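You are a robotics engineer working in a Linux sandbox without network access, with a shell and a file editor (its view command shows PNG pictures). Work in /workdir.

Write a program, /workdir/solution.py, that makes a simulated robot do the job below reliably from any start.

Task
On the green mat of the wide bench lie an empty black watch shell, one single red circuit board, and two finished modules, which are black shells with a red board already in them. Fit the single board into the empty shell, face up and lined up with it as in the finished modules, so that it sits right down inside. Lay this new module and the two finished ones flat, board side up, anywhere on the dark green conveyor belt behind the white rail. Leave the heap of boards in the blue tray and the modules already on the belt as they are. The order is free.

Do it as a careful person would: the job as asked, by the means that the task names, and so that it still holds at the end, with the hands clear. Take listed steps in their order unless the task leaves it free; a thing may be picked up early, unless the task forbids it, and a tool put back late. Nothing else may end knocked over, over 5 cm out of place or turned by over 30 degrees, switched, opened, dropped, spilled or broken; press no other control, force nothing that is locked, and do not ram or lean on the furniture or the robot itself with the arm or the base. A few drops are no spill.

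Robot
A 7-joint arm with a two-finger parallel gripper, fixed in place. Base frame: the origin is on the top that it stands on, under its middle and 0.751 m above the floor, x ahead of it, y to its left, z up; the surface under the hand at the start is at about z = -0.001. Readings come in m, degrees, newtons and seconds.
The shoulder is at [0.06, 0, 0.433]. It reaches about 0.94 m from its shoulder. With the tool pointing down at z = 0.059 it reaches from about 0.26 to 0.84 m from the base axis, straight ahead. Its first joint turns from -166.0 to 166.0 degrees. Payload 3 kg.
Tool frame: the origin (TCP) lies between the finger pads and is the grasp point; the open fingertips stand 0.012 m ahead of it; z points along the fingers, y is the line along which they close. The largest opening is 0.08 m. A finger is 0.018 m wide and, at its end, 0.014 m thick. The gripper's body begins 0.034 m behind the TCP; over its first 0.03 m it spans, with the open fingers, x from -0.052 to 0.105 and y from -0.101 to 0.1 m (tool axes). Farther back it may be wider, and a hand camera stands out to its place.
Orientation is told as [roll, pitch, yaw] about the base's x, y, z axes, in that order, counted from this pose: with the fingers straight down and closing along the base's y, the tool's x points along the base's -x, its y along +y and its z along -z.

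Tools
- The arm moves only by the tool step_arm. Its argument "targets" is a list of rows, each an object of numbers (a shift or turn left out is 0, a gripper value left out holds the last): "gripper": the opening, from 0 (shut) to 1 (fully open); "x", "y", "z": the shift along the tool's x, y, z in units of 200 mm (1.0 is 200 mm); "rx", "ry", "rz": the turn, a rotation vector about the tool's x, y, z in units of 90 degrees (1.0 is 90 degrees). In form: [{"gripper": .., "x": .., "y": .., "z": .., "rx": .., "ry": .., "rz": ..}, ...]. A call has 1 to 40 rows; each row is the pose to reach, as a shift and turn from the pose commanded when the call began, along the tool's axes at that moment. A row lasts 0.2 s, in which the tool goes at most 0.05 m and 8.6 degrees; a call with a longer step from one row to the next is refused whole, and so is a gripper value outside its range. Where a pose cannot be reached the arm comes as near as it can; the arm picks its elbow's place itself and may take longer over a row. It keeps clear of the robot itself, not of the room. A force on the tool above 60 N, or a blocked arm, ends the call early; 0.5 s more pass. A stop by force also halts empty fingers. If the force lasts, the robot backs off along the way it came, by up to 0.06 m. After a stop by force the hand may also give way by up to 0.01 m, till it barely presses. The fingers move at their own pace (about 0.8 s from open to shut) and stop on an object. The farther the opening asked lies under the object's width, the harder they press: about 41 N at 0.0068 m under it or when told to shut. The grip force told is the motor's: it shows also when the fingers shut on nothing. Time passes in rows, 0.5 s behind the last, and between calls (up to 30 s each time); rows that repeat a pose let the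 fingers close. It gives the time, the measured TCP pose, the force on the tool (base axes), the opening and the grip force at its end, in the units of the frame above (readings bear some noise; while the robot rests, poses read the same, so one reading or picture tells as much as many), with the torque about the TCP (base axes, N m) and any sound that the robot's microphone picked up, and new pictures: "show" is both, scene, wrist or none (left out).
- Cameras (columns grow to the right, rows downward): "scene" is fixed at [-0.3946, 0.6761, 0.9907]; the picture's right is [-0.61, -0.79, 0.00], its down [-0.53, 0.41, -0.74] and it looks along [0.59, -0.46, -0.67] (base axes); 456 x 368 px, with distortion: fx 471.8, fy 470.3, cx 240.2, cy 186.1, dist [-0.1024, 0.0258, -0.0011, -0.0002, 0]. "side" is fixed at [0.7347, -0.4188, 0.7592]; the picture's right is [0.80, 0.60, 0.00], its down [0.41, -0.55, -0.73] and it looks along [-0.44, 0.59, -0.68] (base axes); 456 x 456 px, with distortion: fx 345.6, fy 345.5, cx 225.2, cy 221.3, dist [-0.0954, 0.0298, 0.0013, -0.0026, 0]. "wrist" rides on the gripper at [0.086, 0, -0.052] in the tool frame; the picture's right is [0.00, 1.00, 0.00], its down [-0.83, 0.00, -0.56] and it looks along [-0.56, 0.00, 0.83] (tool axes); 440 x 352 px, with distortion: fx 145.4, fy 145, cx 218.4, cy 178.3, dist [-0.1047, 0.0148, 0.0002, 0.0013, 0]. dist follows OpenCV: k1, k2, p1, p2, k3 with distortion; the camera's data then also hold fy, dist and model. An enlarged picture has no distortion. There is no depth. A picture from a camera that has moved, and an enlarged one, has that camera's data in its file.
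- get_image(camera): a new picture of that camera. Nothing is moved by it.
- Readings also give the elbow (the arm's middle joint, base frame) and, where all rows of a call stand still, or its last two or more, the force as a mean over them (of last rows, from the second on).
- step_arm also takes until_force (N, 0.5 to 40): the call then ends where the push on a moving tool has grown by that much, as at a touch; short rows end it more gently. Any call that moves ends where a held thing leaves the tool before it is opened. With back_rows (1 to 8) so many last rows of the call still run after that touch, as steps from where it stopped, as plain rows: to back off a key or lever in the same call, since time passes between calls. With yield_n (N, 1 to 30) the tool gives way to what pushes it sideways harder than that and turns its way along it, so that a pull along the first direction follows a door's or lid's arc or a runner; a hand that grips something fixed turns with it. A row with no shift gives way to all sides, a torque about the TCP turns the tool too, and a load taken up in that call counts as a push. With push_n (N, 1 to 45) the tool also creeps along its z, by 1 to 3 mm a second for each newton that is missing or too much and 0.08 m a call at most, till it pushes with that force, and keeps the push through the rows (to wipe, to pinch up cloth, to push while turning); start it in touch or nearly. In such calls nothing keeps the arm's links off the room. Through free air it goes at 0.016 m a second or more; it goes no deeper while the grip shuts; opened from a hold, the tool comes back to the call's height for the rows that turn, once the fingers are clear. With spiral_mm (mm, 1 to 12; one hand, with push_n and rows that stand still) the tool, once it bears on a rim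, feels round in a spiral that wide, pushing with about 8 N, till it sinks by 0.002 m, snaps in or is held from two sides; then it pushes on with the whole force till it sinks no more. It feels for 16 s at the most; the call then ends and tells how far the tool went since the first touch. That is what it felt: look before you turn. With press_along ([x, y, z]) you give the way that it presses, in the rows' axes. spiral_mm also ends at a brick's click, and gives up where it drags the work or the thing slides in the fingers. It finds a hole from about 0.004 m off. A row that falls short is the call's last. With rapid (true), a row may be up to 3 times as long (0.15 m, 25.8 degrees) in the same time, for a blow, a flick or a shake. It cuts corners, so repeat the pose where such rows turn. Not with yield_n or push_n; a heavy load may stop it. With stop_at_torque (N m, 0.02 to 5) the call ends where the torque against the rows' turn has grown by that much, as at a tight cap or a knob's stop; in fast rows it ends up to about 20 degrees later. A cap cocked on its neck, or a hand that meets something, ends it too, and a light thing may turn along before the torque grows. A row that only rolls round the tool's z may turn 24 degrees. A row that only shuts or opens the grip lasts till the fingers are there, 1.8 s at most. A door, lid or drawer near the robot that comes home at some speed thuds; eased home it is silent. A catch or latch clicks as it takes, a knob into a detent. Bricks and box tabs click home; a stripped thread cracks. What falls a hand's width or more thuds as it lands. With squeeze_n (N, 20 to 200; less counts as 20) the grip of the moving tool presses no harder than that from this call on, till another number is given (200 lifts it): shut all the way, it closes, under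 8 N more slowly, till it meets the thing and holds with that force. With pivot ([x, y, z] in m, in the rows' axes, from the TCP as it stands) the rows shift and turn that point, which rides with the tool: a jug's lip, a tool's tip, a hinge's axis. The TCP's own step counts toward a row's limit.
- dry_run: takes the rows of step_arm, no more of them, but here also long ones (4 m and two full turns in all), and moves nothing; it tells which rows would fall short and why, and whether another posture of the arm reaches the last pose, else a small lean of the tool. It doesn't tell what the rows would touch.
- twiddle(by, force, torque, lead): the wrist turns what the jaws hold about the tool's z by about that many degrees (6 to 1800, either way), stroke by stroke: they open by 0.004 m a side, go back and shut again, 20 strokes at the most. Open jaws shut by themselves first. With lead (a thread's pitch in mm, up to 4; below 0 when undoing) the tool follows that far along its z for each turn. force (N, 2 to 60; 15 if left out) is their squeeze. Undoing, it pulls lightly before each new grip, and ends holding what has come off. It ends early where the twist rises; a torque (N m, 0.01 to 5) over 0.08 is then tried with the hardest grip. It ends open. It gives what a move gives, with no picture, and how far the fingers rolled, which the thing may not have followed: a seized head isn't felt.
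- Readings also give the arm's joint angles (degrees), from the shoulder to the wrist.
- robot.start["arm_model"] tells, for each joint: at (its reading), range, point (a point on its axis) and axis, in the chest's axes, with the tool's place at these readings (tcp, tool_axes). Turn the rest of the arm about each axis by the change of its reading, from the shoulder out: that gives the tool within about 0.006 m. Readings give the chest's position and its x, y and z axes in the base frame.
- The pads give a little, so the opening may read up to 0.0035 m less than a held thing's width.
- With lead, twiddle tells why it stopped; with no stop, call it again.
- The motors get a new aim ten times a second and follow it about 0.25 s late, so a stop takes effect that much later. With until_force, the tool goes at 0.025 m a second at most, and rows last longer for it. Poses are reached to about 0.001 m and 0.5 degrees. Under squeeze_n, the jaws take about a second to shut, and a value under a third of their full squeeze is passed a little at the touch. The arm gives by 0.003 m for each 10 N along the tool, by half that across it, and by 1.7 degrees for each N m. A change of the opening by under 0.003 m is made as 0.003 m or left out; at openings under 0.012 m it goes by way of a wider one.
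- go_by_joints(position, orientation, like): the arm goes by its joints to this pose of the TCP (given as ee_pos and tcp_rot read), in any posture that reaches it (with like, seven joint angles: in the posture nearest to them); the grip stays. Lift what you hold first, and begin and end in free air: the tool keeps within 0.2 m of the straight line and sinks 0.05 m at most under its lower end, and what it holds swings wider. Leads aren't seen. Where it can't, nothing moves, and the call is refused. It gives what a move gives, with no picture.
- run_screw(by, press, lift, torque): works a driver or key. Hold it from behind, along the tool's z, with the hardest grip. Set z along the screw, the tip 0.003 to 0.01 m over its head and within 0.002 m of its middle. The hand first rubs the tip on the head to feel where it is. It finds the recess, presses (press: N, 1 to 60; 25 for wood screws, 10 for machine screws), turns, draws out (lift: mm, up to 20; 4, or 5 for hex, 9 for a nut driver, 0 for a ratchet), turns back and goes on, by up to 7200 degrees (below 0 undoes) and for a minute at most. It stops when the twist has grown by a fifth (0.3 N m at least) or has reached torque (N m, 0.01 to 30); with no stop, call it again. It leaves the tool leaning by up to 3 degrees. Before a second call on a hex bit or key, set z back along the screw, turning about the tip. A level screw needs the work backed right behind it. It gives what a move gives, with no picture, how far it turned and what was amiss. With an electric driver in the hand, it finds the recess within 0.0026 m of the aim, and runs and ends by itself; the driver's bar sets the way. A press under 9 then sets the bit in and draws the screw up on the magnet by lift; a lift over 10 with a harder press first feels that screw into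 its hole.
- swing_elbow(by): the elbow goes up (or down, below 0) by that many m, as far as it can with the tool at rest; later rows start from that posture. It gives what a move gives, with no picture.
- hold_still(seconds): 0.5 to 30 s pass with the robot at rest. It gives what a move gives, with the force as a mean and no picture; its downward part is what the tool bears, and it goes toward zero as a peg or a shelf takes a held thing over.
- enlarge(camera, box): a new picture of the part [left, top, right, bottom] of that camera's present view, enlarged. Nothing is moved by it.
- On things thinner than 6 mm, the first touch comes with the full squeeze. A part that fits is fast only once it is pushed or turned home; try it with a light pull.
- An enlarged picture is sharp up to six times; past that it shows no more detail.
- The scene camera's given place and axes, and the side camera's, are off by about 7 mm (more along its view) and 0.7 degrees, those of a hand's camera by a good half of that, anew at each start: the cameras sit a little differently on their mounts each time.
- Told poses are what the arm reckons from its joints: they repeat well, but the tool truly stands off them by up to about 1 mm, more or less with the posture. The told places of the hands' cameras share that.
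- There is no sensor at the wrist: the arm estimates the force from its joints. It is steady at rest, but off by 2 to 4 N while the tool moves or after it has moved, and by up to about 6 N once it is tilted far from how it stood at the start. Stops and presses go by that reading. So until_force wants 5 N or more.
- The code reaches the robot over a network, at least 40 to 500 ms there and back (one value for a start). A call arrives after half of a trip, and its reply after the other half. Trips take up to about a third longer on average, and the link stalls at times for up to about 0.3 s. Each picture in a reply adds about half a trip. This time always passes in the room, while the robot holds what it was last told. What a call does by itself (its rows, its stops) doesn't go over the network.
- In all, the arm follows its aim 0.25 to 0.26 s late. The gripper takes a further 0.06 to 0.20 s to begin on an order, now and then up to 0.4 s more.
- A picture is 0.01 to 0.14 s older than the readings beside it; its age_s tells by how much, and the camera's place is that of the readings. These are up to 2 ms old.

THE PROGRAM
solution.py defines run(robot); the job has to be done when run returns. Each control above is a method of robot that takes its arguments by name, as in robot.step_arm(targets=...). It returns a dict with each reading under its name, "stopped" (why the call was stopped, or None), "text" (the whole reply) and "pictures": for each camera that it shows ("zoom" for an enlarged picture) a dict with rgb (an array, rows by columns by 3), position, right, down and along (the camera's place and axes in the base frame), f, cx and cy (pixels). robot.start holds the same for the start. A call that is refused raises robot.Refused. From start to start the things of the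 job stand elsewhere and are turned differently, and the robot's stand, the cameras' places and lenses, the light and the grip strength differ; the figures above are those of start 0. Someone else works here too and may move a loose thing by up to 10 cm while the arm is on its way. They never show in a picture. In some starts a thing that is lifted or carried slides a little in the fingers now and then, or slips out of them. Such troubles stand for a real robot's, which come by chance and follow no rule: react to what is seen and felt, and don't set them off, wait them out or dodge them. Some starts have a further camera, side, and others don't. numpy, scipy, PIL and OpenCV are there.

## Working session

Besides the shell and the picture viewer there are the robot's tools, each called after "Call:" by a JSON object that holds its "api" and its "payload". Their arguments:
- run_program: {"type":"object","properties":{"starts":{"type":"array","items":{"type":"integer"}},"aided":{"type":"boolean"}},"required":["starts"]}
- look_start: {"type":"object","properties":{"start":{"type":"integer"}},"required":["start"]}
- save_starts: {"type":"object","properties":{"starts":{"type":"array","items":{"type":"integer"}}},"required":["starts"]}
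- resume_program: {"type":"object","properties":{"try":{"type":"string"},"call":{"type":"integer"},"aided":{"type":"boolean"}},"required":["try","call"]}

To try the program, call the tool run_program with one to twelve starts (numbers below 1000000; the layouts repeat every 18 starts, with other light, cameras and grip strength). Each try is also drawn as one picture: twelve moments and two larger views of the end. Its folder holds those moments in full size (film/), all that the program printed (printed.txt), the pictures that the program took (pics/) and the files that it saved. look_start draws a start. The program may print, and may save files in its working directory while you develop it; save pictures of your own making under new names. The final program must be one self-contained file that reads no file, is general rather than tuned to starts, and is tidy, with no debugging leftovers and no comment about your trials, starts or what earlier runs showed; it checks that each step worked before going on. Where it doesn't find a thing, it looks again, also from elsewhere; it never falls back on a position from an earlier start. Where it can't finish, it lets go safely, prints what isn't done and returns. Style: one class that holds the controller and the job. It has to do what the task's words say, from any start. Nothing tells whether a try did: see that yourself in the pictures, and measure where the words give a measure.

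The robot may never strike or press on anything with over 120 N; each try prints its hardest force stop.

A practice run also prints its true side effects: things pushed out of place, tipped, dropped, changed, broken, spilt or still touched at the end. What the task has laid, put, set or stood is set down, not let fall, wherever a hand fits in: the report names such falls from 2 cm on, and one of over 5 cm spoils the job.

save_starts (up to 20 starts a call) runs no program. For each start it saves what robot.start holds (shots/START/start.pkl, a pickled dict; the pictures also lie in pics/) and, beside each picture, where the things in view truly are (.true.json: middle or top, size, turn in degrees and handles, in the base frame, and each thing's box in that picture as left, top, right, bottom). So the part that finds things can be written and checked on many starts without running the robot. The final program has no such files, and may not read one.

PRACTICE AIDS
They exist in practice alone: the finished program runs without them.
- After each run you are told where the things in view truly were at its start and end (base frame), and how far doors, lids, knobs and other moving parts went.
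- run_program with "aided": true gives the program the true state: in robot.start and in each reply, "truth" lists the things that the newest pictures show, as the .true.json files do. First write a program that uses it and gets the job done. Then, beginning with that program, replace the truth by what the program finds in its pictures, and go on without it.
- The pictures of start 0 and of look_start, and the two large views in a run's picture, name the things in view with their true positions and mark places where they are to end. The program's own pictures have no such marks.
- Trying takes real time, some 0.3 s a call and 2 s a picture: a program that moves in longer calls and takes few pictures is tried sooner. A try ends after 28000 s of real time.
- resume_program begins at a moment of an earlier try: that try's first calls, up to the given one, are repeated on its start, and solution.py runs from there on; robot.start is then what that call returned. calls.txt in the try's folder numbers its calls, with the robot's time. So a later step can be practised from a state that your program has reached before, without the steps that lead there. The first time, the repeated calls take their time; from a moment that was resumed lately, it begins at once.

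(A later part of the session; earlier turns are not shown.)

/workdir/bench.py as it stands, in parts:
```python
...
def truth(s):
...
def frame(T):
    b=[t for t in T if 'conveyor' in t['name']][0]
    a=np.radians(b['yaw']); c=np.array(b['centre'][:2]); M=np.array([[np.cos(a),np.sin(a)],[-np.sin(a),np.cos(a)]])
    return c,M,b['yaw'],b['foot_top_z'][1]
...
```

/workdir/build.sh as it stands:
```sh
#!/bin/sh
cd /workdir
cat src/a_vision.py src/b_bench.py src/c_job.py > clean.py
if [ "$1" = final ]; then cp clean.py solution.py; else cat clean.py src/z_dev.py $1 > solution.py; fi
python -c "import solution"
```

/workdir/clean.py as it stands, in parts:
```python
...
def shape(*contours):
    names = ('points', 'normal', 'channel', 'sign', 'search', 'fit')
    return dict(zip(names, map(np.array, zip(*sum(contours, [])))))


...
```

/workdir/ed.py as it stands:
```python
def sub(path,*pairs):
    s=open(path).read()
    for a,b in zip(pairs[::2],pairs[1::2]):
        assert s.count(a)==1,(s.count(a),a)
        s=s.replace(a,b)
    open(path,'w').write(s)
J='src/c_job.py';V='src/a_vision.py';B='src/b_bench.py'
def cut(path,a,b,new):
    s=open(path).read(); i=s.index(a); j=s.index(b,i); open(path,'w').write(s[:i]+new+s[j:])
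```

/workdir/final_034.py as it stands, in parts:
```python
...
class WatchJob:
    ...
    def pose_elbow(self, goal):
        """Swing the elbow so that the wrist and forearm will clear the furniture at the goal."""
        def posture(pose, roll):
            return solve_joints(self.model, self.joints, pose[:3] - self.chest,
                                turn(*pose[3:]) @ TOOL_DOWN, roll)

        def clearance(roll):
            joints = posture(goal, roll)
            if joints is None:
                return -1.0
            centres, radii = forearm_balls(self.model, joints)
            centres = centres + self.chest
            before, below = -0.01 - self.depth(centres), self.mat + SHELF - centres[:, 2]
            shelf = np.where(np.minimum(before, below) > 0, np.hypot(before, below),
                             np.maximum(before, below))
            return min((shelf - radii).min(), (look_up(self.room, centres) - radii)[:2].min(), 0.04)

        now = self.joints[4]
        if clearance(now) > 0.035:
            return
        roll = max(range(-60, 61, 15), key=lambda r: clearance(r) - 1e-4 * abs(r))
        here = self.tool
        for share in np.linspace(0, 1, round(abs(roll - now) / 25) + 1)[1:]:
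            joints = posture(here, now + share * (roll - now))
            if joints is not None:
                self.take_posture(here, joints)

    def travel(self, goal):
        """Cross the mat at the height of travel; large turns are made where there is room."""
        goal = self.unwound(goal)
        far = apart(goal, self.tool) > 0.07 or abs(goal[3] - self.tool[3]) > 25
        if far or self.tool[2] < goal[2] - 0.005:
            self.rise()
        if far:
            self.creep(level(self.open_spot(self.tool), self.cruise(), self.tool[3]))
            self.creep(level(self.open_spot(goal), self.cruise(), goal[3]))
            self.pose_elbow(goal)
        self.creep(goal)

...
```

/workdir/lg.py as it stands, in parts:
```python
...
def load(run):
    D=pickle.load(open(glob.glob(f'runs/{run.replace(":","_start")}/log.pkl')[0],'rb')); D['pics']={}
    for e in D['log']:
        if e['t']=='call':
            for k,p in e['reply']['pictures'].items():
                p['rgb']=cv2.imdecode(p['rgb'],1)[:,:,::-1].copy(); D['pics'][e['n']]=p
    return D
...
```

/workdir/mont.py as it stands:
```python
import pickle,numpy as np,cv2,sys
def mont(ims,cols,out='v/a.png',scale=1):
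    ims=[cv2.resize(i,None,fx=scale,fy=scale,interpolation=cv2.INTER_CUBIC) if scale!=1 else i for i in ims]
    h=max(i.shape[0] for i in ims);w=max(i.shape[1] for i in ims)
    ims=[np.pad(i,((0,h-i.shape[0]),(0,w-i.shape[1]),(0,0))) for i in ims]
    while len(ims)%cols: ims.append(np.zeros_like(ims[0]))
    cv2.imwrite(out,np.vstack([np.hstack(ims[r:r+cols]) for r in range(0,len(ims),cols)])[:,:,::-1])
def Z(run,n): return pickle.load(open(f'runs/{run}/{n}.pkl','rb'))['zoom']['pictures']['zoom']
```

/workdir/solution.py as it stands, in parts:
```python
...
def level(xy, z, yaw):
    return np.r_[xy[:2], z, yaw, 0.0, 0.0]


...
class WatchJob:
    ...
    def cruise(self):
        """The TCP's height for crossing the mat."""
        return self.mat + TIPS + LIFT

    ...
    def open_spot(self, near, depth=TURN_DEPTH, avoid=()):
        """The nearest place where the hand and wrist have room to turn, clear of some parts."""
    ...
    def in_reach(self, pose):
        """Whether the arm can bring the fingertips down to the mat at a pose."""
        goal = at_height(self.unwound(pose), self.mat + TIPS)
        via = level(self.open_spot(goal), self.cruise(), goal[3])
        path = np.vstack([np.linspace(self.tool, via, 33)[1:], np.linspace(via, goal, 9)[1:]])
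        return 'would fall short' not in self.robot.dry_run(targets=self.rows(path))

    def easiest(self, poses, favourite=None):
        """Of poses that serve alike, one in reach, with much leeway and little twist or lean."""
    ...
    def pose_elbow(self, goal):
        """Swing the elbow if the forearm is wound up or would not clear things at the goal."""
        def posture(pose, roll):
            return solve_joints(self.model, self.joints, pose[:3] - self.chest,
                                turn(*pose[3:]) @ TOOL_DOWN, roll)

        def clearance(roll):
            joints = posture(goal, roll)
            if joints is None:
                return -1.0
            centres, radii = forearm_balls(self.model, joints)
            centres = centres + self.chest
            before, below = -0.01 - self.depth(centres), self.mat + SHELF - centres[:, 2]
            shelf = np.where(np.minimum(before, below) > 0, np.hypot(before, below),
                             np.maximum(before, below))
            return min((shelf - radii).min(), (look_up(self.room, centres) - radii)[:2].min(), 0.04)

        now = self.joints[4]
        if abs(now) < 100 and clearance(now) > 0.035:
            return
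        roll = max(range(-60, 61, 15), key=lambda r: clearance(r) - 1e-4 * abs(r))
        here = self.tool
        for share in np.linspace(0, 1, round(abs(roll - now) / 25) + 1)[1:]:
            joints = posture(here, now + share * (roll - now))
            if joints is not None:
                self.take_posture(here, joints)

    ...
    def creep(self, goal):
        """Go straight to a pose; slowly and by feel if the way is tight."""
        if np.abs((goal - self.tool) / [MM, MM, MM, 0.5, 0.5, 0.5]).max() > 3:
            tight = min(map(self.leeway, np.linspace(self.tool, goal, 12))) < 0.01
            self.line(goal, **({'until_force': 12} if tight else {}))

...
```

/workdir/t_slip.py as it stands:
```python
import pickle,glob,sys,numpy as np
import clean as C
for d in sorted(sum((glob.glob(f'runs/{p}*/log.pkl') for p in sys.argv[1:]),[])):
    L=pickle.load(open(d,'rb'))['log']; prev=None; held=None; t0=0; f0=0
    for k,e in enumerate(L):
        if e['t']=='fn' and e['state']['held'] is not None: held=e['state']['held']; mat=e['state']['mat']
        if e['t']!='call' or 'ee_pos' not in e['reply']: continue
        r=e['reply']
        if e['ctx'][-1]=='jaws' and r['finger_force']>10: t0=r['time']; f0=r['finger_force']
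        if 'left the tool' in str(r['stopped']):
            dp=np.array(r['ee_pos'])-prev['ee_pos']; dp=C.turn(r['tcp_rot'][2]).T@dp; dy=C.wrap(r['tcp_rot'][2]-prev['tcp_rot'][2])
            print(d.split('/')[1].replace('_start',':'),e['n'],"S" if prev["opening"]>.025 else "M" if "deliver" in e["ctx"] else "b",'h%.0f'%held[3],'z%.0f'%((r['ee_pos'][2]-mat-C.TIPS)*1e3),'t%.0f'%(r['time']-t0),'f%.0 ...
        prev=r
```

```bash
cd /workdir && python - <<'EOF'
from ed import *
sub(J,
'''        """Swing the elbow if the forearm is wound up or would not clear things at the goal."""
''',
'''        """Swing the elbow so that the wrist and forearm will clear the furniture at the goal."""
''',
'if abs(now) < 100 and clearance(now) > 0.035:','if clearance(now) > 0.035:',
'''            via = level(self.open_spot(goal), self.cruise(), goal[3])
            self.creep(via)
            self.pose_elbow(goal)
            self.creep(via)                 # a wound-up arm may have fallen short of it
''',
'''            self.creep(level(self.open_spot(goal), self.cruise(), goal[3]))
            self.pose_elbow(goal)
''')
EOF
./build.sh final; awk 'length>100' solution.py; diff final_034.py solution.py; python -m pyflakes solution.py 2>&1 | head; wc -l solution.py; cp solution.py final_045.py
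```

```text
451a452
>         self.stops = []                     # where moves met something
502a504
>                 self.stops.append(self.tool)
572c574
<         """How far the hand at a pose stays from tall things and from the ends of its reach."""
---
>         """How far a pose keeps the hand from tall things, past stops and the ends of its reach."""
575a578
>                    *(apart(pose, stop) - 0.04 for stop in self.stops),
800,802c803,808
<         # What stands upright at the rail hides a strip right across the belt.
<         upright = bulk((blocked & (depth > RAIL_BAND)) | (depth > 0.14), 0.008, 0.1)
<         self.room = distance_from((bulk(blocked, 0.034, 0.014) | upright) & (depth < 0.09))
---
>         # A post on the rail hides a strip across the belt, which leads back to its foot.
>         strips = bulk((blocked & (depth > RAIL_BAND)) | (depth > 0.14), 0.008, 0.1)
>         eye = self.tool[:3]
>         stretch = (0.045 - self.depth(eye)) / (np.clip(depth, 0.01, 0.045) - self.depth(eye))
>         posts = look_up(strips, eye + (grid - eye) * stretch[..., None])
>         self.room = distance_from((bulk(blocked, 0.034, 0.014) | posts) & (depth < 0.09))
944,949c950,957
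<     def board_at(self, pose, view=None):
<         """The exact pose of a board that ought to be about at a pose, or None."""
<         view = view or self.zoom(pose, 0.036)
<         rough = search(view, BOARD, pose[:3], 0.012, self.scale, pose[3] + np.arange(-28, 29, 4))[1]
<         fits = [fit(view, BOARD, guess, self.scale, [0.004, 0.004, 0.004, 6, 8, 4])
<                 for guess in (pose, np.r_[rough[:4], pose[4:]])]
---
>     def board_at(self, *poses, view=None):
>         """The exact pose of a board that ought to be about at one of some poses, or None."""
>         view, fits = view or self.zoom(poses[0], 0.036), []
>         for pose in poses:
>             yaws = pose[3] + np.arange(-28, 29, 4)
>             rough = search(view, BOARD, pose[:3], 0.012, self.scale, yaws)[1]
>             fits += [fit(view, BOARD, guess, self.scale, [0.004, 0.004, 0.004, 6, 8, 4])
>                      for guess in (pose, np.r_[rough[:4], pose[4:]])]
955c963
<         pose = self.board_at(compose(self.tool, self.held), view)
---
>         pose = self.board_at(compose(self.tool, self.held), view=view)
977c985
<         self.held = None
---
>         held, self.held = self.held, None
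980a989,990
>         if held is not None:
>             self.leave_behind(held)
982a993,1005
>     def leave_behind(self, held):
>         """Lift the open fingers a little; a part that clings to one is wiped off on the ground."""
>         low, width, lying = self.tool, self.opening, compose(self.tool, held)
>         for k in range(4):
>             self.line(at_height(low, low[2] + 0.01))
>             board = self.board_at(lying, compose(self.tool, held))
>             if board is not None and (compose(board, BATTERY) - compose(lying, BATTERY))[2] < 0.005:
>                 return
>             self.feel_down(low[2] - 0.004)
>             if k % 2:
>                 self.jaws(0.0)
>                 self.jaws(width)
> 
1134,1135c1157,1160
<             return (3 * min(look_up(gap, self.outline(place)).min(), 0.025) + self.leeway(tool)
<                     - 0.03 * apart(place, self.middle) - 0.1 * self.depth(tool)
---
>             entry = np.r_[self.on_bench(self.along(tool), -0.06), tool[2:]]
>             return (3 * min(look_up(gap, self.outline(place)).min(), 0.02)
>                     + min(map(self.leeway, np.linspace(entry, tool, 6)))
>                     - 0.03 * apart(place, self.middle) - 0.3 * self.depth(tool)
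python3.13: No module named pyflakes
1230 solution.py
```

Call:
{"api": "run_program", "payload": {"starts": [124,125,126,127,128,129,130,131,132,133,134,135]}}

```text
start 124: the program ran to its end; ended at 294 s after 178 calls; force stops 0; side effects: none; picture: runs/045_start124/film.png
truly, at the start (base frame, m): wet-glued red circuit board middle [0.449, 0.174, -0.004], turned -40.0 degrees; work shell top [0.437, 0.327, -0.005], turned -38.0 degrees; black watch shell middle [0.437, 0.327, -0.004], turned -38.0 degrees; green conveyor belt middle [0.651, 0.51, -0.048], turned -40.0 degrees; wet-glued watch module middle [0.307, 0.264, -0.004], turned -54.0 degrees; cured watch module middle [0.316, -0.024, -0.004], turned -28.0 degrees; press lever middle [0.539, -0.127, 0.253], turned to -0.0 degrees (shut 0.0, open 88.0); ram of the press middle [0.487, -0.132, 0.147], slid to 0.0 (shut 0.0, open 0.041); slide table of the press middle [0.479, -0.142, 0.014], slid to 0.0 (shut 0.0, open 0.075); bonded red circuit board middle [0.331, -0.024, -0.002], turned -28.0 degrees; probe clamp of the tester middle [0.723, -0.294, 0.127], turned to 105.0 degrees (shut 0.0, open 105.0); wet-glued red circuit board middle [0.321, 0.258, -0.002], turned -54.0 degrees; fitted red circuit board middle [0.624, 0.33, 0.4], turned -53.0 degrees; black watch module middle [0.622, 0.345, 0.398], turned -53.0 degrees; fitted red circuit board middle [0.729, 0.256, -0.006], turned -172.0 degrees
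truly, at the end (base frame, m): wet-glued red circuit board middle [0.607, 0.375, -0.006], turned -40.0 degrees; work shell top [0.592, 0.377, -0.009], turned -40.0 degrees; black watch shell middle [0.592, 0.377, -0.008], turned -40.0 degrees; green conveyor belt middle [0.651, 0.51, -0.048], turned -40.0 degrees; wet-glued watch module middle [0.516, 0.442, -0.008], turned -40.0 degrees; cured watch module middle [0.47, 0.495, -0.008], turned 139.0 degrees; black watch module middle [0.576, 0.39, 0.402], turned -48.0 degrees; fitted red circuit board middle [0.591, 0.387, 0.402], turned -48.0 degrees; fitted red circuit board middle [0.624, 0.33, 0.4], turned -53.0 degrees; black watch module middle [0.555, 0.421, 0.398], turned 41.0 degrees; black watch module middle [0.622, 0.345, 0.398], turned -53.0 degrees; red circuit board middle [0.55, 0.431, 0.421], turned 163.0 degrees; red circuit board middle [0.593, 0.387, 0.425], turned 109.0 degrees; fitted red circuit board middle [0.559, 0.434, 0.409], turned 41.0 degrees; black watch module middle [0.596, 0.421, 0.418], turned 2.0 degrees; fitted red circuit board middle [0.624, 0.385, 0.418], turned 133.0 degrees
truly, parts that move: press lever turns from 0 (shut) to 88 (open) degrees: -0 at the start, -0 to -0 on the way, -0 at the end; ram of the press slides from 0 (shut) to 41 (open) mm: 0 at the start, 0 to 0 on the way, 0 at the end; slide table of the press slides from 0 (shut) to 75 (open) mm: 0 at the start, 0 to 0 on the way, 0 at the end; probe clamp of the tester turns from 0 (shut) to 105 (open) degrees: 105 at the start, 105 to 105 on the way, 105 at the end

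start 125: the program ran to its end; ended at 282 s after 201 calls; force stops 0; side effects: none; picture: runs/045_start125/film.png
truly, at the start (base frame, m): wet-glued red circuit board middle [0.455, 0.261, 0.001], turned -93.0 degrees; work shell top [0.575, 0.417, 0.001], turned 1.0 degrees; black watch shell middle [0.575, 0.417, 0.002], turned 1.0 degrees; green conveyor belt middle [0.845, 0.301, -0.042], turned -93.0 degrees; wet-glued watch module middle [0.442, 0.429, 0.002], turned -107.0 degrees; cured watch module middle [0.216, 0.249, 0.002], turned -81.0 degrees; bonded red circuit board middle [0.225, 0.237, 0.004], turned -81.0 degrees; heaped red circuit board middle [0.341, 0.652, 0.064], turned -111.0 degrees; heaped red circuit board middle [0.326, 0.657, 0.049], turned -102.0 degrees; heaped red circuit board middle [0.316, 0.681, 0.069], turned -79.0 degrees; heaped red circuit board middle [0.345, 0.676, 0.075], turned -42.0 degrees; heaped red circuit board middle [0.344, 0.667, 0.075], turned -34.0 degrees; heaped red circuit board middle [0.323, 0.675, 0.047], turned -157.0 degrees; heaped red circuit board middle [0.337, 0.689, 0.06], turned 54.0 degrees; wet-glued red circuit board middle [0.445, 0.414, 0.004], turned -107.0 degrees; heaped red circuit board middle [0.38, 0.674, 0.076], turned 174.0 degrees
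truly, at the end (base frame, m): wet-glued red circuit board middle [0.729, 0.368, 0.0], turned 177.0 degrees; work shell top [0.742, 0.375, -0.003], turned 177.0 degrees; black watch shell middle [0.742, 0.375, -0.002], turned 177.0 degrees; green conveyor belt middle [0.845, 0.301, -0.042], turned -93.0 degrees; wet-glued watch module middle [0.738, 0.305, -0.002], turned 177.0 degrees; cured watch module middle [0.717, 0.205, -0.002], turned 87.0 degrees; black watch module middle [0.704, 0.289, 0.407], turned -101.0 degrees; fitted red circuit board middle [0.709, 0.276, 0.408], turned -101.0 degrees; black watch module middle [0.715, 0.325, 0.404], turned -12.0 degrees; red circuit board middle [0.72, 0.334, 0.426], turned 110.0 degrees; fitted red circuit board middle [0.684, 0.214, 0.405], turned -106.0 degrees; black watch module middle [0.695, 0.226, 0.403], turned -106.0 degrees; fitted red circuit board middle [0.728, 0.329, 0.414], turned -12.0 degrees; red circuit board middle [0.711, 0.274, 0.43], turned 56.0 degrees; black watch module middle [0.737, 0.284, 0.41], turned -98.0 degrees; black watch module middle [0.74, 0.292, 0.423], turned -51.0 degrees
truly, parts that move: press lever turns from 0 (shut) to 88 (open) degrees: -0 at the start, -0 to -0 on the way, -0 at the end; slide table of the press slides from 0 (shut) to 75 (open) mm: 0 at the start, 0 to 0 on the way, 0 at the end; ram of the press slides from 0 (shut) to 41 (open) mm: 0 at the start, 0 to 0 on the way, 0 at the end

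start 126: the program ran to its end; ended at 244 s after 180 calls; force stops 0; side effects: none; picture: runs/045_start126/film.png
truly, at the start (base frame, m): wet-glued red circuit board middle [0.467, 0.102, 0.003], turned -50.0 degrees; work shell top [0.442, 0.3, 0.003], turned 87.0 degrees; black watch shell middle [0.442, 0.3, 0.004], turned 87.0 degrees; green conveyor belt middle [0.723, 0.4, -0.04], turned -50.0 degrees; wet-glued watch module middle [0.343, 0.215, 0.004], turned -64.0 degrees; cured watch module middle [0.303, -0.071, 0.004], turned -38.0 degrees; fitted red circuit board middle [0.666, 0.226, 0.407], turned -62.0 degrees; wet-glued red circuit board middle [0.355, 0.206, 0.006], turned -64.0 degrees; black watch module middle [0.666, 0.242, 0.406], turned -62.0 degrees; black watch module middle [0.629, 0.294, 0.409], turned -57.0 degrees; fitted red circuit board middle [0.642, 0.288, 0.41], turned -57.0 degrees; black watch module middle [0.613, 0.328, 0.406], turned 31.0 degrees; red circuit board middle [0.644, 0.288, 0.433], turned 100.0 degrees; black watch module middle [0.71, 0.233, 0.424], turned -32.0 degrees; fitted red circuit board middle [0.619, 0.34, 0.416], turned 31.0 degrees; red circuit board middle [0.61, 0.338, 0.428], turned 153.0 degrees
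truly, at the end (base frame, m): wet-glued red circuit board middle [0.664, 0.273, 0.002], turned -50.0 degrees; work shell top [0.65, 0.278, -0.001], turned -50.0 degrees; black watch shell middle [0.65, 0.278, 0.0], turned -50.0 degrees; green conveyor belt middle [0.723, 0.4, -0.04], turned -50.0 degrees; wet-glued watch module middle [0.707, 0.209, 0.0], turned -50.0 degrees; cured watch module middle [0.587, 0.355, 0.0], turned -51.0 degrees; black watch module middle [0.629, 0.294, 0.409], turned -57.0 degrees; black watch module middle [0.613, 0.328, 0.406], turned 31.0 degrees; red circuit board middle [0.61, 0.338, 0.428], turned 153.0 degrees; fitted red circuit board middle [0.642, 0.288, 0.41], turned -57.0 degrees; fitted red circuit board middle [0.619, 0.34, 0.416], turned 31.0 degrees; fitted red circuit board middle [0.666, 0.226, 0.407], turned -62.0 degrees; black watch module middle [0.666, 0.242, 0.406], turned -62.0 degrees; red circuit board middle [0.644, 0.288, 0.433], turned 100.0 degrees; light blue tray middle [0.536, 0.438, 0.423], turned -62.0 degrees; black watch module middle [0.653, 0.321, 0.426], turned -8.0 degrees
truly, parts that move: ram of the press slides from 0 (shut) to 41 (open) mm: 0 at the start, 0 to 0 on the way, 0 at the end; press lever turns from 0 (shut) to 88 (open) degrees: -0 at the start, -0 to -0 on the way, -0 at the end; slide table of the press slides from 0 (shut) to 75 (open) mm: 0 at the start, 0 to 0 on the way, 0 at the end

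start 127: the program ran to its end; ended at 272 s after 178 calls; force stops 0; side effects: none; picture: runs/045_start127/film.png
truly, at the start (base frame, m): wet-glued red circuit board middle [0.453, 0.161, -0.004], turned -47.0 degrees; work shell top [0.452, 0.304, -0.004], turned 94.0 degrees; black watch shell middle [0.452, 0.304, -0.004], turned 94.0 degrees; green conveyor belt middle [0.693, 0.471, -0.047], turned -47.0 degrees; wet-glued watch module middle [0.323, 0.267, -0.004], turned -61.0 degrees; cured watch module middle [0.297, -0.02, -0.004], turned -35.0 degrees; heaped red circuit board middle [0.202, 0.49, 0.083], turned 85.0 degrees; heaped red circuit board middle [0.138, 0.407, 0.081], turned 115.0 degrees; heaped red circuit board middle [0.15, 0.398, 0.077], turned 10.0 degrees; heaped red circuit board middle [0.176, 0.442, 0.066], turned 56.0 degrees; heaped red circuit board middle [0.236, 0.518, 0.072], turned -84.0 degrees; heaped red circuit board middle [0.161, 0.497, 0.073], turned 177.0 degrees; heaped red circuit board middle [0.209, 0.469, 0.062], turned -104.0 degrees; heaped red circuit board middle [0.178, 0.445, 0.054], turned 111.0 degrees; heaped red circuit board middle [0.181, 0.455, 0.059], turned 52.0 degrees; heaped red circuit board middle [0.225, 0.505, 0.067], turned 62.0 degrees
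truly, at the end (base frame, m): wet-glued red circuit board middle [0.673, 0.301, -0.005], turned -48.0 degrees; work shell top [0.659, 0.305, -0.008], turned -48.0 degrees; black watch shell middle [0.659, 0.305, -0.008], turned -48.0 degrees; green conveyor belt middle [0.693, 0.471, -0.047], turned -47.0 degrees; wet-glued watch module middle [0.591, 0.378, -0.008], turned -48.0 degrees; cured watch module middle [0.555, 0.44, -0.008], turned 133.0 degrees; black watch module middle [0.604, 0.361, 0.402], turned -54.0 degrees; fitted red circuit board middle [0.618, 0.356, 0.402], turned -54.0 degrees; fitted red circuit board middle [0.644, 0.295, 0.4], turned -59.0 degrees; black watch module middle [0.644, 0.311, 0.398], turned -59.0 degrees; black watch module middle [0.586, 0.394, 0.398], turned 34.0 degrees; red circuit board middle [0.583, 0.404, 0.421], turned 156.0 degrees; red circuit board middle [0.62, 0.356, 0.425], turned 103.0 degrees; fitted red circuit board middle [0.592, 0.406, 0.409], turned 34.0 degrees; fitted red circuit board middle [0.651, 0.35, 0.418], turned 127.0 degrees; fitted red circuit board middle [0.674, 0.326, 0.405], turned -89.0 degrees
truly, parts that move: slide table of the press slides from 0 (shut) to 75 (open) mm: 0 at the start, 0 to 0 on the way, 0 at the end; ram of the press slides from 0 (shut) to 41 (open) mm: 0 at the start, 0 to 0 on the way, 0 at the end; press lever turns from 0 (shut) to 88 (open) degrees: -0 at the start, -0 to -0 on the way, -0 at the end

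start 128: the program ran to its end; ended at 270 s after 198 calls; force stops 0; side effects: none; picture: runs/045_start128/film.png
truly, at the start (base frame, m): wet-glued red circuit board middle [0.524, -0.046, 0.002], turned -136.0 degrees; work shell top [0.728, 0.005, 0.002], turned -110.0 degrees; black watch shell middle [0.728, 0.005, 0.002], turned -110.0 degrees; green conveyor belt middle [0.838, -0.28, -0.041], turned -136.0 degrees; wet-glued watch module middle [0.627, 0.086, 0.002], turned -150.0 degrees; cured watch module middle [0.339, 0.106, 0.002], turned -124.0 degrees; heaped red circuit board middle [0.704, 0.319, 0.065], turned -154.0 degrees; heaped red circuit board middle [0.696, 0.333, 0.049], turned -144.0 degrees; heaped red circuit board middle [0.705, 0.358, 0.07], turned -121.0 degrees; heaped red circuit board middle [0.723, 0.334, 0.076], turned -84.0 degrees; heaped red circuit board middle [0.716, 0.328, 0.075], turned -76.0 degrees; heaped red circuit board middle [0.706, 0.349, 0.047], turned 161.0 degrees; heaped red circuit board middle [0.726, 0.349, 0.06], turned 11.0 degrees; bonded red circuit board middle [0.338, 0.091, 0.004], turned -124.0 degrees; heaped red circuit board middle [0.747, 0.309, 0.076], turned 131.0 degrees; heaped red circuit board middle [0.742, 0.396, 0.055], turned 130.0 degrees
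truly, at the end (base frame, m): wet-glued red circuit board middle [0.772, -0.178, 0.0], turned 133.0 degrees; work shell top [0.786, -0.183, -0.002], turned 133.0 degrees; black watch shell middle [0.786, -0.183, -0.002], turned 133.0 degrees; green conveyor belt middle [0.838, -0.28, -0.041], turned -136.0 degrees; wet-glued watch module middle [0.743, -0.225, -0.002], turned 133.0 degrees; cured watch module middle [0.666, -0.274, -0.002], turned 43.0 degrees; black watch module middle [0.726, -0.194, 0.408], turned -143.0 degrees; fitted red circuit board middle [0.721, -0.207, 0.408], turned -143.0 degrees; black watch module middle [0.759, -0.175, 0.404], turned -55.0 degrees; fitted red circuit board middle [0.661, -0.235, 0.406], turned -148.0 degrees; red circuit board middle [0.769, -0.172, 0.427], turned 67.0 degrees; black watch module middle [0.677, -0.234, 0.404], turned -148.0 degrees; red circuit board middle [0.721, -0.209, 0.431], turned 14.0 degrees; fitted red circuit board middle [0.771, -0.18, 0.415], turned -55.0 degrees; black watch module middle [0.747, -0.219, 0.411], turned -141.0 degrees; fitted red circuit board middle [0.733, -0.227, 0.409], turned -141.0 degrees
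truly, parts that move: press lever turns from 0 (shut) to 88 (open) degrees: -0 at the start, -0 to -0 on the way, -0 at the end; slide table of the press slides from 0 (shut) to 75 (open) mm: 0 at the start, 0 to 0 on the way, 0 at the end; ram of the press slides from 0 (shut) to 41 (open) mm: 0 at the start, 0 to 0 on the way, 0 at the end

start 129: the program ran to its end; ended at 293 s after 225 calls; force stops 0; side effects: none; picture: runs/045_start129/film.png
truly, at the start (base frame, m): wet-glued red circuit board middle [0.509, -0.117, -0.005], turned -140.0 degrees; work shell top [0.706, -0.101, -0.005], turned 54.0 degrees; black watch shell middle [0.706, -0.101, -0.004], turned 54.0 degrees; green conveyor belt middle [0.806, -0.373, -0.048], turned -140.0 degrees; wet-glued watch module middle [0.622, 0.007, -0.004], turned -154.0 degrees; cured watch module middle [0.336, 0.048, -0.004], turned -128.0 degrees; press lever middle [0.197, -0.154, 0.253], turned to -0.0 degrees (shut 0.0, open 88.0); ram of the press middle [0.201, -0.102, 0.147], slid to 0.0 (shut 0.0, open 0.041); black phone middle [0.562, -0.444, 0.398], turned -144.0 degrees; fitted red circuit board middle [0.633, -0.316, 0.399], turned -152.0 degrees; black hard case middle [0.466, -0.515, 0.398], turned -175.0 degrees; lid of the hard case middle [0.466, -0.516, 0.411], turned to -0.0 degrees (shut 0.0, open 150.0); black watch module middle [0.648, -0.316, 0.398], turned -152.0 degrees; black door fob middle [0.462, -0.526, 0.418], turned -165.0 degrees; fitted red circuit board middle [0.626, -0.368, 0.418], turned -122.0 degrees; black watch module middle [0.63, -0.387, 0.398], turned -61.0 degrees
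truly, at the end (base frame, m): wet-glued red circuit board middle [0.772, -0.245, -0.006], turned 128.0 degrees; work shell top [0.786, -0.251, -0.009], turned 128.0 degrees; black watch shell middle [0.786, -0.251, -0.008], turned 128.0 degrees; green conveyor belt middle [0.806, -0.373, -0.048], turned -140.0 degrees; wet-glued watch module middle [0.731, -0.293, -0.008], turned 129.0 degrees; cured watch module middle [0.642, -0.344, -0.008], turned 38.0 degrees; black watch module middle [0.701, -0.279, 0.401], turned -147.0 degrees; fitted red circuit board middle [0.695, -0.292, 0.402], turned -147.0 degrees; fitted red circuit board middle [0.633, -0.316, 0.399], turned -152.0 degrees; black watch module middle [0.735, -0.263, 0.398], turned -59.0 degrees; black watch module middle [0.648, -0.316, 0.398], turned -152.0 degrees; red circuit board middle [0.745, -0.26, 0.42], turned 63.0 degrees; red circuit board middle [0.694, -0.294, 0.425], turned 10.0 degrees; fitted red circuit board middle [0.746, -0.269, 0.408], turned -59.0 degrees; black watch module middle [0.72, -0.306, 0.405], turned -145.0 degrees; fitted red circuit board middle [0.706, -0.313, 0.403], turned -145.0 degrees
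truly, parts that move: press lever turns from 0 (shut) to 88 (open) degrees: -0 at the start, -0 to -0 on the way, -0 at the end; ram of the press slides from 0 (shut) to 41 (open) mm: 0 at the start, 0 to 0 on the way, 0 at the end; lid of the hard case turns from 0 (shut) to 150 (open) degrees: -0 at the start, -0 to -0 on the way, -0 at the end; slide table of the press slides from 0 (shut) to 75 (open) mm: 0 at the start, 0 to 0 on the way, 0 at the end
Trouble: a part slipped out of the fingers.

start 130: the program ran to its end; ended at 283 s after 185 calls; force stops 0; side effects: none; picture: runs/045_start130/film.png
truly, at the start (base frame, m): wet-glued red circuit board middle [0.432, 0.206, 0.003], turned -39.0 degrees; work shell top [0.364, 0.382, 0.003], turned 65.0 degrees; black watch shell middle [0.364, 0.382, 0.003], turned 65.0 degrees; green conveyor belt middle [0.624, 0.548, -0.04], turned -39.0 degrees; wet-glued watch module middle [0.288, 0.291, 0.003], turned -53.0 degrees; cured watch module middle [0.305, 0.003, 0.003], turned -27.0 degrees; press lever middle [0.531, -0.093, 0.261], turned to -0.0 degrees (shut 0.0, open 88.0); fitted red circuit board middle [0.602, 0.366, 0.407], turned -51.0 degrees; ram of the press middle [0.479, -0.1, 0.155], slid to 0.0 (shut 0.0, open 0.041); black watch module middle [0.599, 0.381, 0.405], turned -51.0 degrees; fitted red circuit board middle [0.655, 0.37, 0.425], turned -21.0 degrees; black watch module middle [0.644, 0.382, 0.423], turned -21.0 degrees; fitted red circuit board middle [0.567, 0.422, 0.409], turned -46.0 degrees; fitted red circuit board middle [0.627, 0.401, 0.412], turned -81.0 degrees; black watch module middle [0.673, 0.378, 0.405], turned 40.0 degrees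; black watch module middle [0.553, 0.425, 0.409], turned -46.0 degrees
truly, at the end (base frame, m): wet-glued red circuit board middle [0.612, 0.397, 0.002], turned -38.0 degrees; work shell top [0.597, 0.399, -0.001], turned -37.0 degrees; black watch shell middle [0.597, 0.399, -0.001], turned -37.0 degrees; green conveyor belt middle [0.624, 0.548, -0.04], turned -39.0 degrees; wet-glued watch module middle [0.519, 0.461, -0.001], turned -38.0 degrees; cured watch module middle [0.47, 0.512, -0.001], turned 142.0 degrees; black watch module middle [0.553, 0.425, 0.409], turned -46.0 degrees; black watch module middle [0.53, 0.455, 0.405], turned 42.0 degrees; red circuit board middle [0.526, 0.465, 0.428], turned 165.0 degrees; fitted red circuit board middle [0.567, 0.422, 0.409], turned -46.0 degrees; fitted red circuit board middle [0.534, 0.468, 0.416], turned 42.0 degrees; fitted red circuit board middle [0.602, 0.366, 0.407], turned -51.0 degrees; black watch module middle [0.599, 0.381, 0.405], turned -51.0 degrees; red circuit board middle [0.569, 0.422, 0.432], turned 111.0 degrees; light blue tray middle [0.434, 0.548, 0.422], turned -51.0 degrees; black watch module middle [0.576, 0.45, 0.412], turned -43.0 degrees
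truly, parts that move: press lever turns from 0 (shut) to 88 (open) degrees: -0 at the start, -0 to -0 on the way, -0 at the end; ram of the press slides from 0 (shut) to 41 (open) mm: 0 at the start, 0 to 0 on the way, 0 at the end; slide table of the press slides from 0 (shut) to 75 (open) mm: 0 at the start, 0 to 0 on the way, 0 at the end

start 131: the program ran to its end; ended at 354 s after 205 calls; force stops 0; side effects: none; picture: runs/045_start131/film.png
truly, at the start (base frame, m): wet-glued red circuit board middle [0.524, -0.047, 0.002], turned -136.0 degrees; work shell top [0.753, -0.036, 0.002], turned 60.0 degrees; black watch shell middle [0.753, -0.036, 0.002], turned 60.0 degrees; green conveyor belt middle [0.837, -0.283, -0.041], turned -136.0 degrees; wet-glued watch module middle [0.628, 0.085, 0.002], turned -150.0 degrees; cured watch module middle [0.341, 0.106, 0.002], turned -124.0 degrees; black hard case middle [0.507, -0.447, 0.405], turned -171.0 degrees; press lever middle [0.215, -0.104, 0.26], turned to -0.0 degrees (shut 0.0, open 88.0); lid of the hard case middle [0.507, -0.447, 0.417], turned to -0.0 degrees (shut 0.0, open 150.0); black door fob middle [0.503, -0.458, 0.424], turned -161.0 degrees; black phone middle [0.598, -0.37, 0.405], turned -140.0 degrees; ram of the press middle [0.215, -0.052, 0.154], slid to 0.0 (shut 0.0, open 0.041); fitted red circuit board middle [0.577, -0.333, 0.001], turned 92.0 degrees; black watch module middle [0.663, -0.308, 0.404], turned -58.0 degrees; fitted red circuit board middle [0.66, -0.237, 0.406], turned -149.0 degrees; black watch module middle [0.584, -0.346, -0.002], turned 92.0 degrees
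truly, at the end (base frame, m): wet-glued red circuit board middle [0.779, -0.179, 0.001], turned 133.0 degrees; work shell top [0.794, -0.183, -0.002], turned 133.0 degrees; black watch shell middle [0.794, -0.183, -0.002], turned 133.0 degrees; green conveyor belt middle [0.837, -0.283, -0.041], turned -136.0 degrees; wet-glued watch module middle [0.743, -0.232, -0.002], turned 133.0 degrees; cured watch module middle [0.667, -0.283, -0.002], turned 44.0 degrees; black watch module middle [0.726, -0.196, 0.408], turned -144.0 degrees; fitted red circuit board middle [0.66, -0.237, 0.406], turned -149.0 degrees; black watch module middle [0.676, -0.236, 0.404], turned -149.0 degrees; red circuit board middle [0.769, -0.174, 0.427], turned 67.0 degrees; red circuit board middle [0.721, -0.212, 0.431], turned 14.0 degrees; black watch module middle [0.67, -0.281, 0.422], turned -118.0 degrees; fitted red circuit board middle [0.657, -0.289, 0.424], turned -118.0 degrees; red circuit board middle [0.757, -0.238, 0.444], turned 44.0 degrees; black watch module middle [0.674, -0.292, 0.413], turned -105.0 degrees; red circuit board middle [0.701, -0.276, 0.44], turned 162.0 degrees
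truly, parts that move: press lever turns from 0 (shut) to 88 (open) degrees: -0 at the start, -0 to -0 on the way, -0 at the end; lid of the hard case turns from 0 (shut) to 150 (open) degrees: -0 at the start, -0 to -0 on the way, -0 at the end; ram of the press slides from 0 (shut) to 41 (open) mm: 0 at the start, 0 to 0 on the way, 0 at the end; slide table of the press slides from 0 (shut) to 75 (open) mm: 0 at the start, 0 to 0 on the way, 0 at the end; probe clamp of the tester turns from 0 (shut) to 105 (open) degrees: 105 at the start, 105 to 105 on the way, 105 at the end

start 132: the program ran to its end; ended at 339 s after 263 calls; force stops 0; side effects: none; picture: runs/045_start132/film.png
truly, at the start (base frame, m): wet-glued red circuit board middle [0.413, 0.34, 0.003], turned -88.0 degrees; work shell top [0.524, 0.515, 0.003], turned -52.0 degrees; black watch shell middle [0.524, 0.515, 0.004], turned -52.0 degrees; green conveyor belt middle [0.797, 0.414, -0.04], turned -88.0 degrees; wet-glued watch module middle [0.385, 0.505, 0.004], turned -102.0 degrees; cured watch module middle [0.176, 0.305, 0.004], turned -76.0 degrees; wet-glued red circuit board middle [0.389, 0.49, 0.006], turned -102.0 degrees; bonded red circuit board middle [0.186, 0.294, 0.006], turned -76.0 degrees; ram of the press middle [0.21, 0.106, 0.155], slid to 0.0 (shut 0.0, open 0.041); press lever middle [0.249, 0.071, 0.261], turned to -0.0 degrees (shut 0.0, open 88.0); fitted red circuit board middle [0.645, 0.314, 0.408], turned -101.0 degrees; black watch module middle [0.655, 0.326, 0.406], turned -101.0 degrees; black watch module middle [0.658, 0.39, 0.41], turned -96.0 degrees; slide table of the press middle [0.198, 0.106, 0.022], slid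 to 0.0 (shut 0.0, open 0.075); black watch module middle [0.666, 0.426, 0.406], turned -7.0 degrees; red circuit board middle [0.671, 0.436, 0.429], turned 115.0 degrees
truly, at the end (base frame, m): wet-glued red circuit board middle [0.687, 0.424, 0.002], turned -178.0 degrees; work shell top [0.7, 0.432, -0.001], turned -179.0 degrees; black watch shell middle [0.7, 0.432, 0.0], turned -179.0 degrees; green conveyor belt middle [0.797, 0.414, -0.04], turned -88.0 degrees; wet-glued watch module middle [0.702, 0.372, 0.0], turned -178.0 degrees; cured watch module middle [0.687, 0.281, 0.0], turned 92.0 degrees; black watch module middle [0.658, 0.39, 0.41], turned -96.0 degrees; black watch module middle [0.666, 0.426, 0.406], turned -7.0 degrees; red circuit board middle [0.671, 0.436, 0.429], turned 115.0 degrees; fitted red circuit board middle [0.645, 0.314, 0.408], turned -101.0 degrees; black watch module middle [0.655, 0.326, 0.406], turned -101.0 degrees; fitted red circuit board middle [0.678, 0.432, 0.416], turned -7.0 degrees; red circuit board middle [0.667, 0.375, 0.433], turned 62.0 degrees; black watch module middle [0.692, 0.388, 0.413], turned -93.0 degrees; fitted red circuit board middle [0.688, 0.373, 0.411], turned -93.0 degrees; black watch module middle [0.694, 0.396, 0.426], turned -46.0 degrees
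truly, parts that move: ram of the press slides from 0 (shut) to 41 (open) mm: 0 at the start, 0 to 0 on the way, 0 at the end; press lever turns from 0 (shut) to 88 (open) degrees: -0 at the start, -0 to -0 on the way, -0 at the end; slide table of the press slides from 0 (shut) to 75 (open) mm: 0 at the start, 0 to 0 on the way, 0 at the end
Trouble: a part slipped out of the fingers.
Trouble: a part slipped out of the fingers.

start 133: the program ran to its end; ended at 293 s after 207 calls; force stops 0; side effects: none; picture: runs/045_start133/film.png
truly, at the start (base frame, m): wet-glued red circuit board middle [0.43, 0.289, -0.001], turned -91.0 degrees; work shell top [0.527, 0.459, -0.001], turned 31.0 degrees; black watch shell middle [0.527, 0.459, 0.0], turned 31.0 degrees; green conveyor belt middle [0.817, 0.347, -0.044], turned -91.0 degrees; wet-glued watch module middle [0.409, 0.455, 0.0], turned -105.0 degrees; cured watch module middle [0.192, 0.265, 0.0], turned -79.0 degrees; black hard case middle [0.703, -0.004, 0.402], turned -126.0 degrees; press lever middle [0.254, 0.028, 0.257], turned to -0.0 degrees (shut 0.0, open 88.0); lid of the hard case middle [0.704, -0.004, 0.414], turned to -0.0 degrees (shut 0.0, open 150.0); black door fob middle [0.709, -0.014, 0.421], turned -116.0 degrees; black phone middle [0.712, 0.115, 0.402], turned -95.0 degrees; ram of the press middle [0.217, 0.064, 0.151], slid to 0.0 (shut 0.0, open 0.041); black watch module middle [0.713, 0.204, 0.402], turned -12.0 degrees; fitted red circuit board middle [0.661, 0.253, 0.403], turned -103.0 degrees; fitted red circuit board middle [0.696, 0.214, 0.421], turned -73.0 degrees; fitted red circuit board middle [0.725, 0.194, 0.409], turned -12.0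 degrees
truly, at the end (base frame, m): wet-glued red circuit board middle [0.696, 0.386, -0.002], turned 179.0 degrees; work shell top [0.709, 0.393, -0.005], turned 179.0 degrees; black watch shell middle [0.709, 0.393, -0.004], turned 179.0 degrees; green conveyor belt middle [0.817, 0.347, -0.044], turned -91.0 degrees; wet-glued watch module middle [0.708, 0.332, -0.004], turned 179.0 degrees; cured watch module middle [0.689, 0.241, -0.004], turned 89.0 degrees; black watch module middle [0.677, 0.328, 0.405], turned -98.0 degrees; fitted red circuit board middle [0.683, 0.315, 0.406], turned -98.0 degrees; fitted red circuit board middle [0.661, 0.253, 0.403], turned -103.0 degrees; black watch module middle [0.687, 0.364, 0.402], turned -10.0 degrees; black watch module middle [0.671, 0.264, 0.401], turned -103.0 degrees; red circuit board middle [0.692, 0.374, 0.424], turned 112.0 degrees; red circuit board middle [0.685, 0.313, 0.428], turned 59.0 degrees; fitted red circuit board middle [0.699, 0.369, 0.412], turned -10.0 degrees; black watch module middle [0.711, 0.325, 0.408], turned -95.0 degrees; fitted red circuit board middle [0.706, 0.31, 0.407], turned -95.0 degrees
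truly, parts that move: press lever turns from 0 (shut) to 88 (open) degrees: -0 at the start, -0 to -0 on the way, -0 at the end; lid of the hard case turns from 0 (shut) to 150 (open) degrees: -0 at the start, -0 to -0 on the way, -0 at the end; ram of the press slides from 0 (shut) to 41 (open) mm: 0 at the start, 0 to 0 on the way, 0 at the end; probe clamp of the tester turns from 0 (shut) to 105 (open) degrees: 92.5 at the start, 92.5 to 92.5 on the way, 92.5 at the end; slide table of the press slides from 0 (shut) to 75 (open) mm: 0 at the start, 0 to 0 on the way, 0 at the end

start 134: the program ran to its end; ended at 367 s after 201 calls; force stops 0; side effects: none; picture: runs/045_start134/film.png
truly, at the start (base frame, m): wet-glued red circuit board middle [0.453, 0.146, -0.005], turned -46.0 degrees; work shell top [0.439, 0.315, -0.005], turned -123.0 degrees; black watch shell middle [0.439, 0.315, -0.004], turned -123.0 degrees; green conveyor belt middle [0.69, 0.459, -0.048], turned -46.0 degrees; wet-glued watch module middle [0.322, 0.25, -0.004], turned -60.0 degrees; cured watch module middle [0.3, -0.038, -0.004], turned -34.0 degrees; press lever middle [0.511, -0.163, 0.253], turned to -0.0 degrees (shut 0.0, open 88.0); ram of the press middle [0.459, -0.163, 0.147], slid to 0.0 (shut 0.0, open 0.041); probe clamp of the tester middle [0.668, -0.357, 0.129], turned to 94.7 degrees (shut 0.0, open 105.0); slide table of the press middle [0.45, -0.172, 0.014], slid to 0.0 (shut 0.0, open 0.075); module tester plug middle [0.884, -0.282, 0.046], turned -46.0 degrees; module tester cord middle [0.813, -0.335, 0.0]; black hard case middle [0.854, 0.128, 0.398], turned -81.0 degrees; lid of the hard case middle [0.854, 0.129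, 0.409], turned to -0.0 degrees (shut 0.0, open 150.0); black door fob middle [0.864, 0.125, 0.416], turned -71.0 degrees; test button middle [0.642, -0.465, 0.04], slid to -0.0 (shut 0.0, open 0.004)
truly, at the end (base frame, m): wet-glued red circuit board middle [0.583, 0.382, -0.006], turned 133.0 degrees; work shell top [0.598, 0.378, -0.009], turned 133.0 degrees; black watch shell middle [0.598, 0.378, -0.008], turned 133.0 degrees; green conveyor belt middle [0.69, 0.459, -0.048], turned -46.0 degrees; wet-glued watch module middle [0.636, 0.32, -0.008], turned -46.0 degrees; cured watch module middle [0.537, 0.445, -0.008], turned 135.0 degrees; black watch module middle [0.603, 0.347, 0.401], turned -54.0 degrees; fitted red circuit board middle [0.616, 0.342, 0.402], turned -54.0 degrees; fitted red circuit board middle [0.643, 0.282, 0.399], turned -59.0 degrees; black watch module middle [0.584, 0.38, 0.398], turned 35.0 degrees; black watch module middle [0.643, 0.297, 0.397], turned -59.0 degrees; red circuit board middle [0.581, 0.39, 0.42], turned 157.0 degrees; red circuit board middle [0.618, 0.342, 0.424], turned 103.0 degrees; fitted red circuit board middle [0.589, 0.392, 0.408], turned 35.0 degrees; black watch module middle [0.629, 0.368, 0.404], turned -51.0 degrees; fitted red circuit board middle [0.636, 0.354, 0.403], turned -51.0 degrees
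truly, parts that move: press lever turns from 0 (shut) to 88 (open) degrees: -0 at the start, -0 to -0 on the way, -0 at the end; ram of the press slides from 0 (shut) to 41 (open) mm: 0 at the start, 0 to 0 on the way, 0 at the end; probe clamp of the tester turns from 0 (shut) to 105 (open) degrees: 94.7 at the start, 94.7 to 94.7 on the way, 94.7 at the end; slide table of the press slides from 0 (shut) to 75 (open) mm: 0 at the start, 0 to 0 on the way, 0 at the end; lid of the hard case turns from 0 (shut) to 150 (open) degrees: -0 at the start, -0 to -0 on the way, -0 at the end; test button slides from 0 (shut) to 4 (open) mm: -0 at the start, -0 to -0 on the way, -0 at the end
Trouble: a part slipped out of the fingers.

start 135: the program ran to its end; ended at 334 s after 196 calls; force stops 0; side effects: none; picture: runs/045_start135/film.png
truly, at the start (base frame, m): wet-glued red circuit board middle [0.311, -0.396, -0.003], turned 179.0 degrees; work shell top [0.469, -0.512, -0.003], turned 163.0 degrees; black watch shell middle [0.469, -0.512, -0.003], turned 163.0 degrees; green conveyor belt middle [0.365, -0.785, -0.046], turned 179.0 degrees; wet-glued watch module middle [0.478, -0.378, -0.003], turned 165.0 degrees; cured watch module middle [0.29, -0.158, -0.003], turned -169.0 degrees; press lever middle [0.052, -0.218, 0.254], turned to -0.0 degrees (shut 0.0, open 88.0); fitted red circuit board middle [0.272, -0.627, 0.401], turned 166.0 degrees; black watch module middle [0.284, -0.638, 0.399], turned 166.0 degrees; black watch module middle [0.347, -0.644, 0.403], turned 171.0 degrees; fitted red circuit board middle [0.334, -0.65, 0.403], turned 171.0 degrees; ram of the press middle [0.089, -0.181, 0.149], slid to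 0.0 (shut 0.0, open 0.041); black watch module middle [0.384, -0.655, 0.399], turned -100.0 degrees; fitted red circuit board middle [0.274, -0.67, 0.406], turned 136.0 degrees; red circuit board middle [0.333, -0.652, 0.426], turned -32.0 degrees; black watch module middle [0.289, -0.673, 0.404], turned 136.0 degrees
truly, at the end (base frame, m): wet-glued red circuit board middle [0.433, -0.667, -0.005], turned 87.0 degrees; work shell top [0.439, -0.68, -0.007], turned 88.0 degrees; black watch shell middle [0.439, -0.68, -0.007], turned 88.0 degrees; green conveyor belt middle [0.365, -0.785, -0.046], turned 179.0 degrees; wet-glued watch module middle [0.369, -0.678, -0.007], turned 88.0 degrees; cured watch module middle [0.27, -0.657, -0.007], turned -3.0 degrees; black watch module middle [0.347, -0.644, 0.403], turned 171.0 degrees; fitted red circuit board middle [0.334, -0.65, 0.403], turned 171.0 degrees; fitted red circuit board middle [0.272, -0.627, 0.401], turned 166.0 degrees; black watch module middle [0.384, -0.655, 0.399], turned -100.0 degrees; black watch module middle [0.284, -0.638, 0.399], turned 166.0 degrees; red circuit board middle [0.393, -0.66, 0.422], turned 22.0 degrees; red circuit board middle [0.333, -0.652, 0.426], turned -32.0 degrees; fitted red circuit board middle [0.388, -0.667, 0.41], turned -100.0 degrees; black watch module middle [0.344, -0.678, 0.406], turned 174.0 degrees; fitted red circuit board middle [0.329, -0.673, 0.404], turned 174.0 degrees
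truly, parts that move: press lever turns from 0 (shut) to 88 (open) degrees: -0 at the start, -0 to -0 on the way, -0 at the end; ram of the press slides from 0 (shut) to 41 (open) mm: 0 at the start, 0 to 0 on the way, 0 at the end; slide table of the press slides from 0 (shut) to 75 (open) mm: 0 at the start, 0 to 0 on the way, 0 at the end
```

```bash
cd /workdir && ls runs/045_start124 runs/045_start124/film; ls runs/045_start124/pics | tail -6; cat zs.py; python t_slip.py 042 043 2>&1 | cut -c1-260
```

```text
runs/045_start124:
calls.txt
film
film.png
pics
printed.txt
solution.py

runs/045_start124/film:
00_0s.png
01_17s.png
02_42s.png
03_63s.png
04_82s.png
05_99s.png
06_124s.png
07_148s.png
08_174s.png
09_206s.png
10_255s.png
11_294s.png
205_zoom.json
205_zoom.png
207_zoom.json
207_zoom.png
213_wrist.json
213_wrist.png
import sys,glob,json,cv2,numpy as np
from mont import mont
d='runs/'+sys.argv[1].replace(':','_start'); a,b=map(int,sys.argv[2:4])
calls=[l.split() for l in open(d+'/calls.txt') if l[0].isdigit()]
zs=sorted(glob.glob(d+'/pics/*_zoom.png')); ims=[]
for c,f in zip([c for c in calls if c[3]=='enlarge'],zs):
    if a<=int(c[0])<=b:
        j=json.load(open(f[:-3]+'json'))
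        im=cv2.resize(cv2.imread(f)[:,:,::-1],(220,176),interpolation=cv2.INTER_AREA).copy()
        cv2.putText(im,'%s f%s'%(c[0],f[-12:-9]),(3,13),0,.45,(255,255,0),1); cv2.putText(im,'%.0f %.0f %.0f'%tuple(1000*np.array(j['position'])),(3,28),0,.4,(255,255,0),1); ims.append(im)
mont(ims,7)
042:7 47 b h-8 z26 t5 f22 d -30 91 0 70 o0.0 
043:24 118 M h-8 z26 t4 f25 d -43 -45 1 0 o3.6 
043:30 50 b h-7 z26 t5 f22 d 33 67 1 80 o0.1 
043:35 157 M h-7 z26 t5 f22 d -28 93 -1 -52 o0.0 
043:35 187 M h-7 z26 t2 f22 d 1 0 25 0 o0.0 
```

```bash
cd /workdir && cat > t_fin.py <<'EOF'
import sys,glob,json,re,cv2,numpy as np
from mont import mont
ims=[]
for d in sorted(glob.glob(f'runs/{sys.argv[1]}_*')):
    s=int(d.split('start')[1]); 
    from bench import truth,frame
    c,M,yaw,z=frame(truth(s%18))
    Z=[]
    for f in sorted(glob.glob(d+'/pics/*_zoom.json')):
        j=json.load(open(f)); p=np.array(j['position']); 
        ax=np.column_stack([j['right'],j['down'],j['along']]); im=cv2.imread(f[:-4]+'png')[:,:,::-1]
        ray=ax@[(im.shape[1]/2-j['cx'])/j['f'],(im.shape[0]/2-j['cy'])/j['f'],1]; g=p-ray*(p[2]-z-.005)/ray[2]; uv=M@(g[:2]-c)
        if p[2]<.15 and uv[1]>-.17:
            if Z and abs(Z[-1][0][0]-uv[0])<.035: Z[-1]=(uv,im)
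            else: Z.append((uv,im))
    for k in range(3):
        im=cv2.resize(Z[k][1],(200,160),interpolation=cv2.INTER_AREA).copy() if k<len(Z) else np.zeros((160,200,3),np.uint8)
        cv2.putText(im,'%d/%d'%(s,k),(3,14),0,.5,(255,255,0),1); ims.append(im)
mont(ims,6)
EOF
python t_fin.py 045
```

```text
(no output)
```

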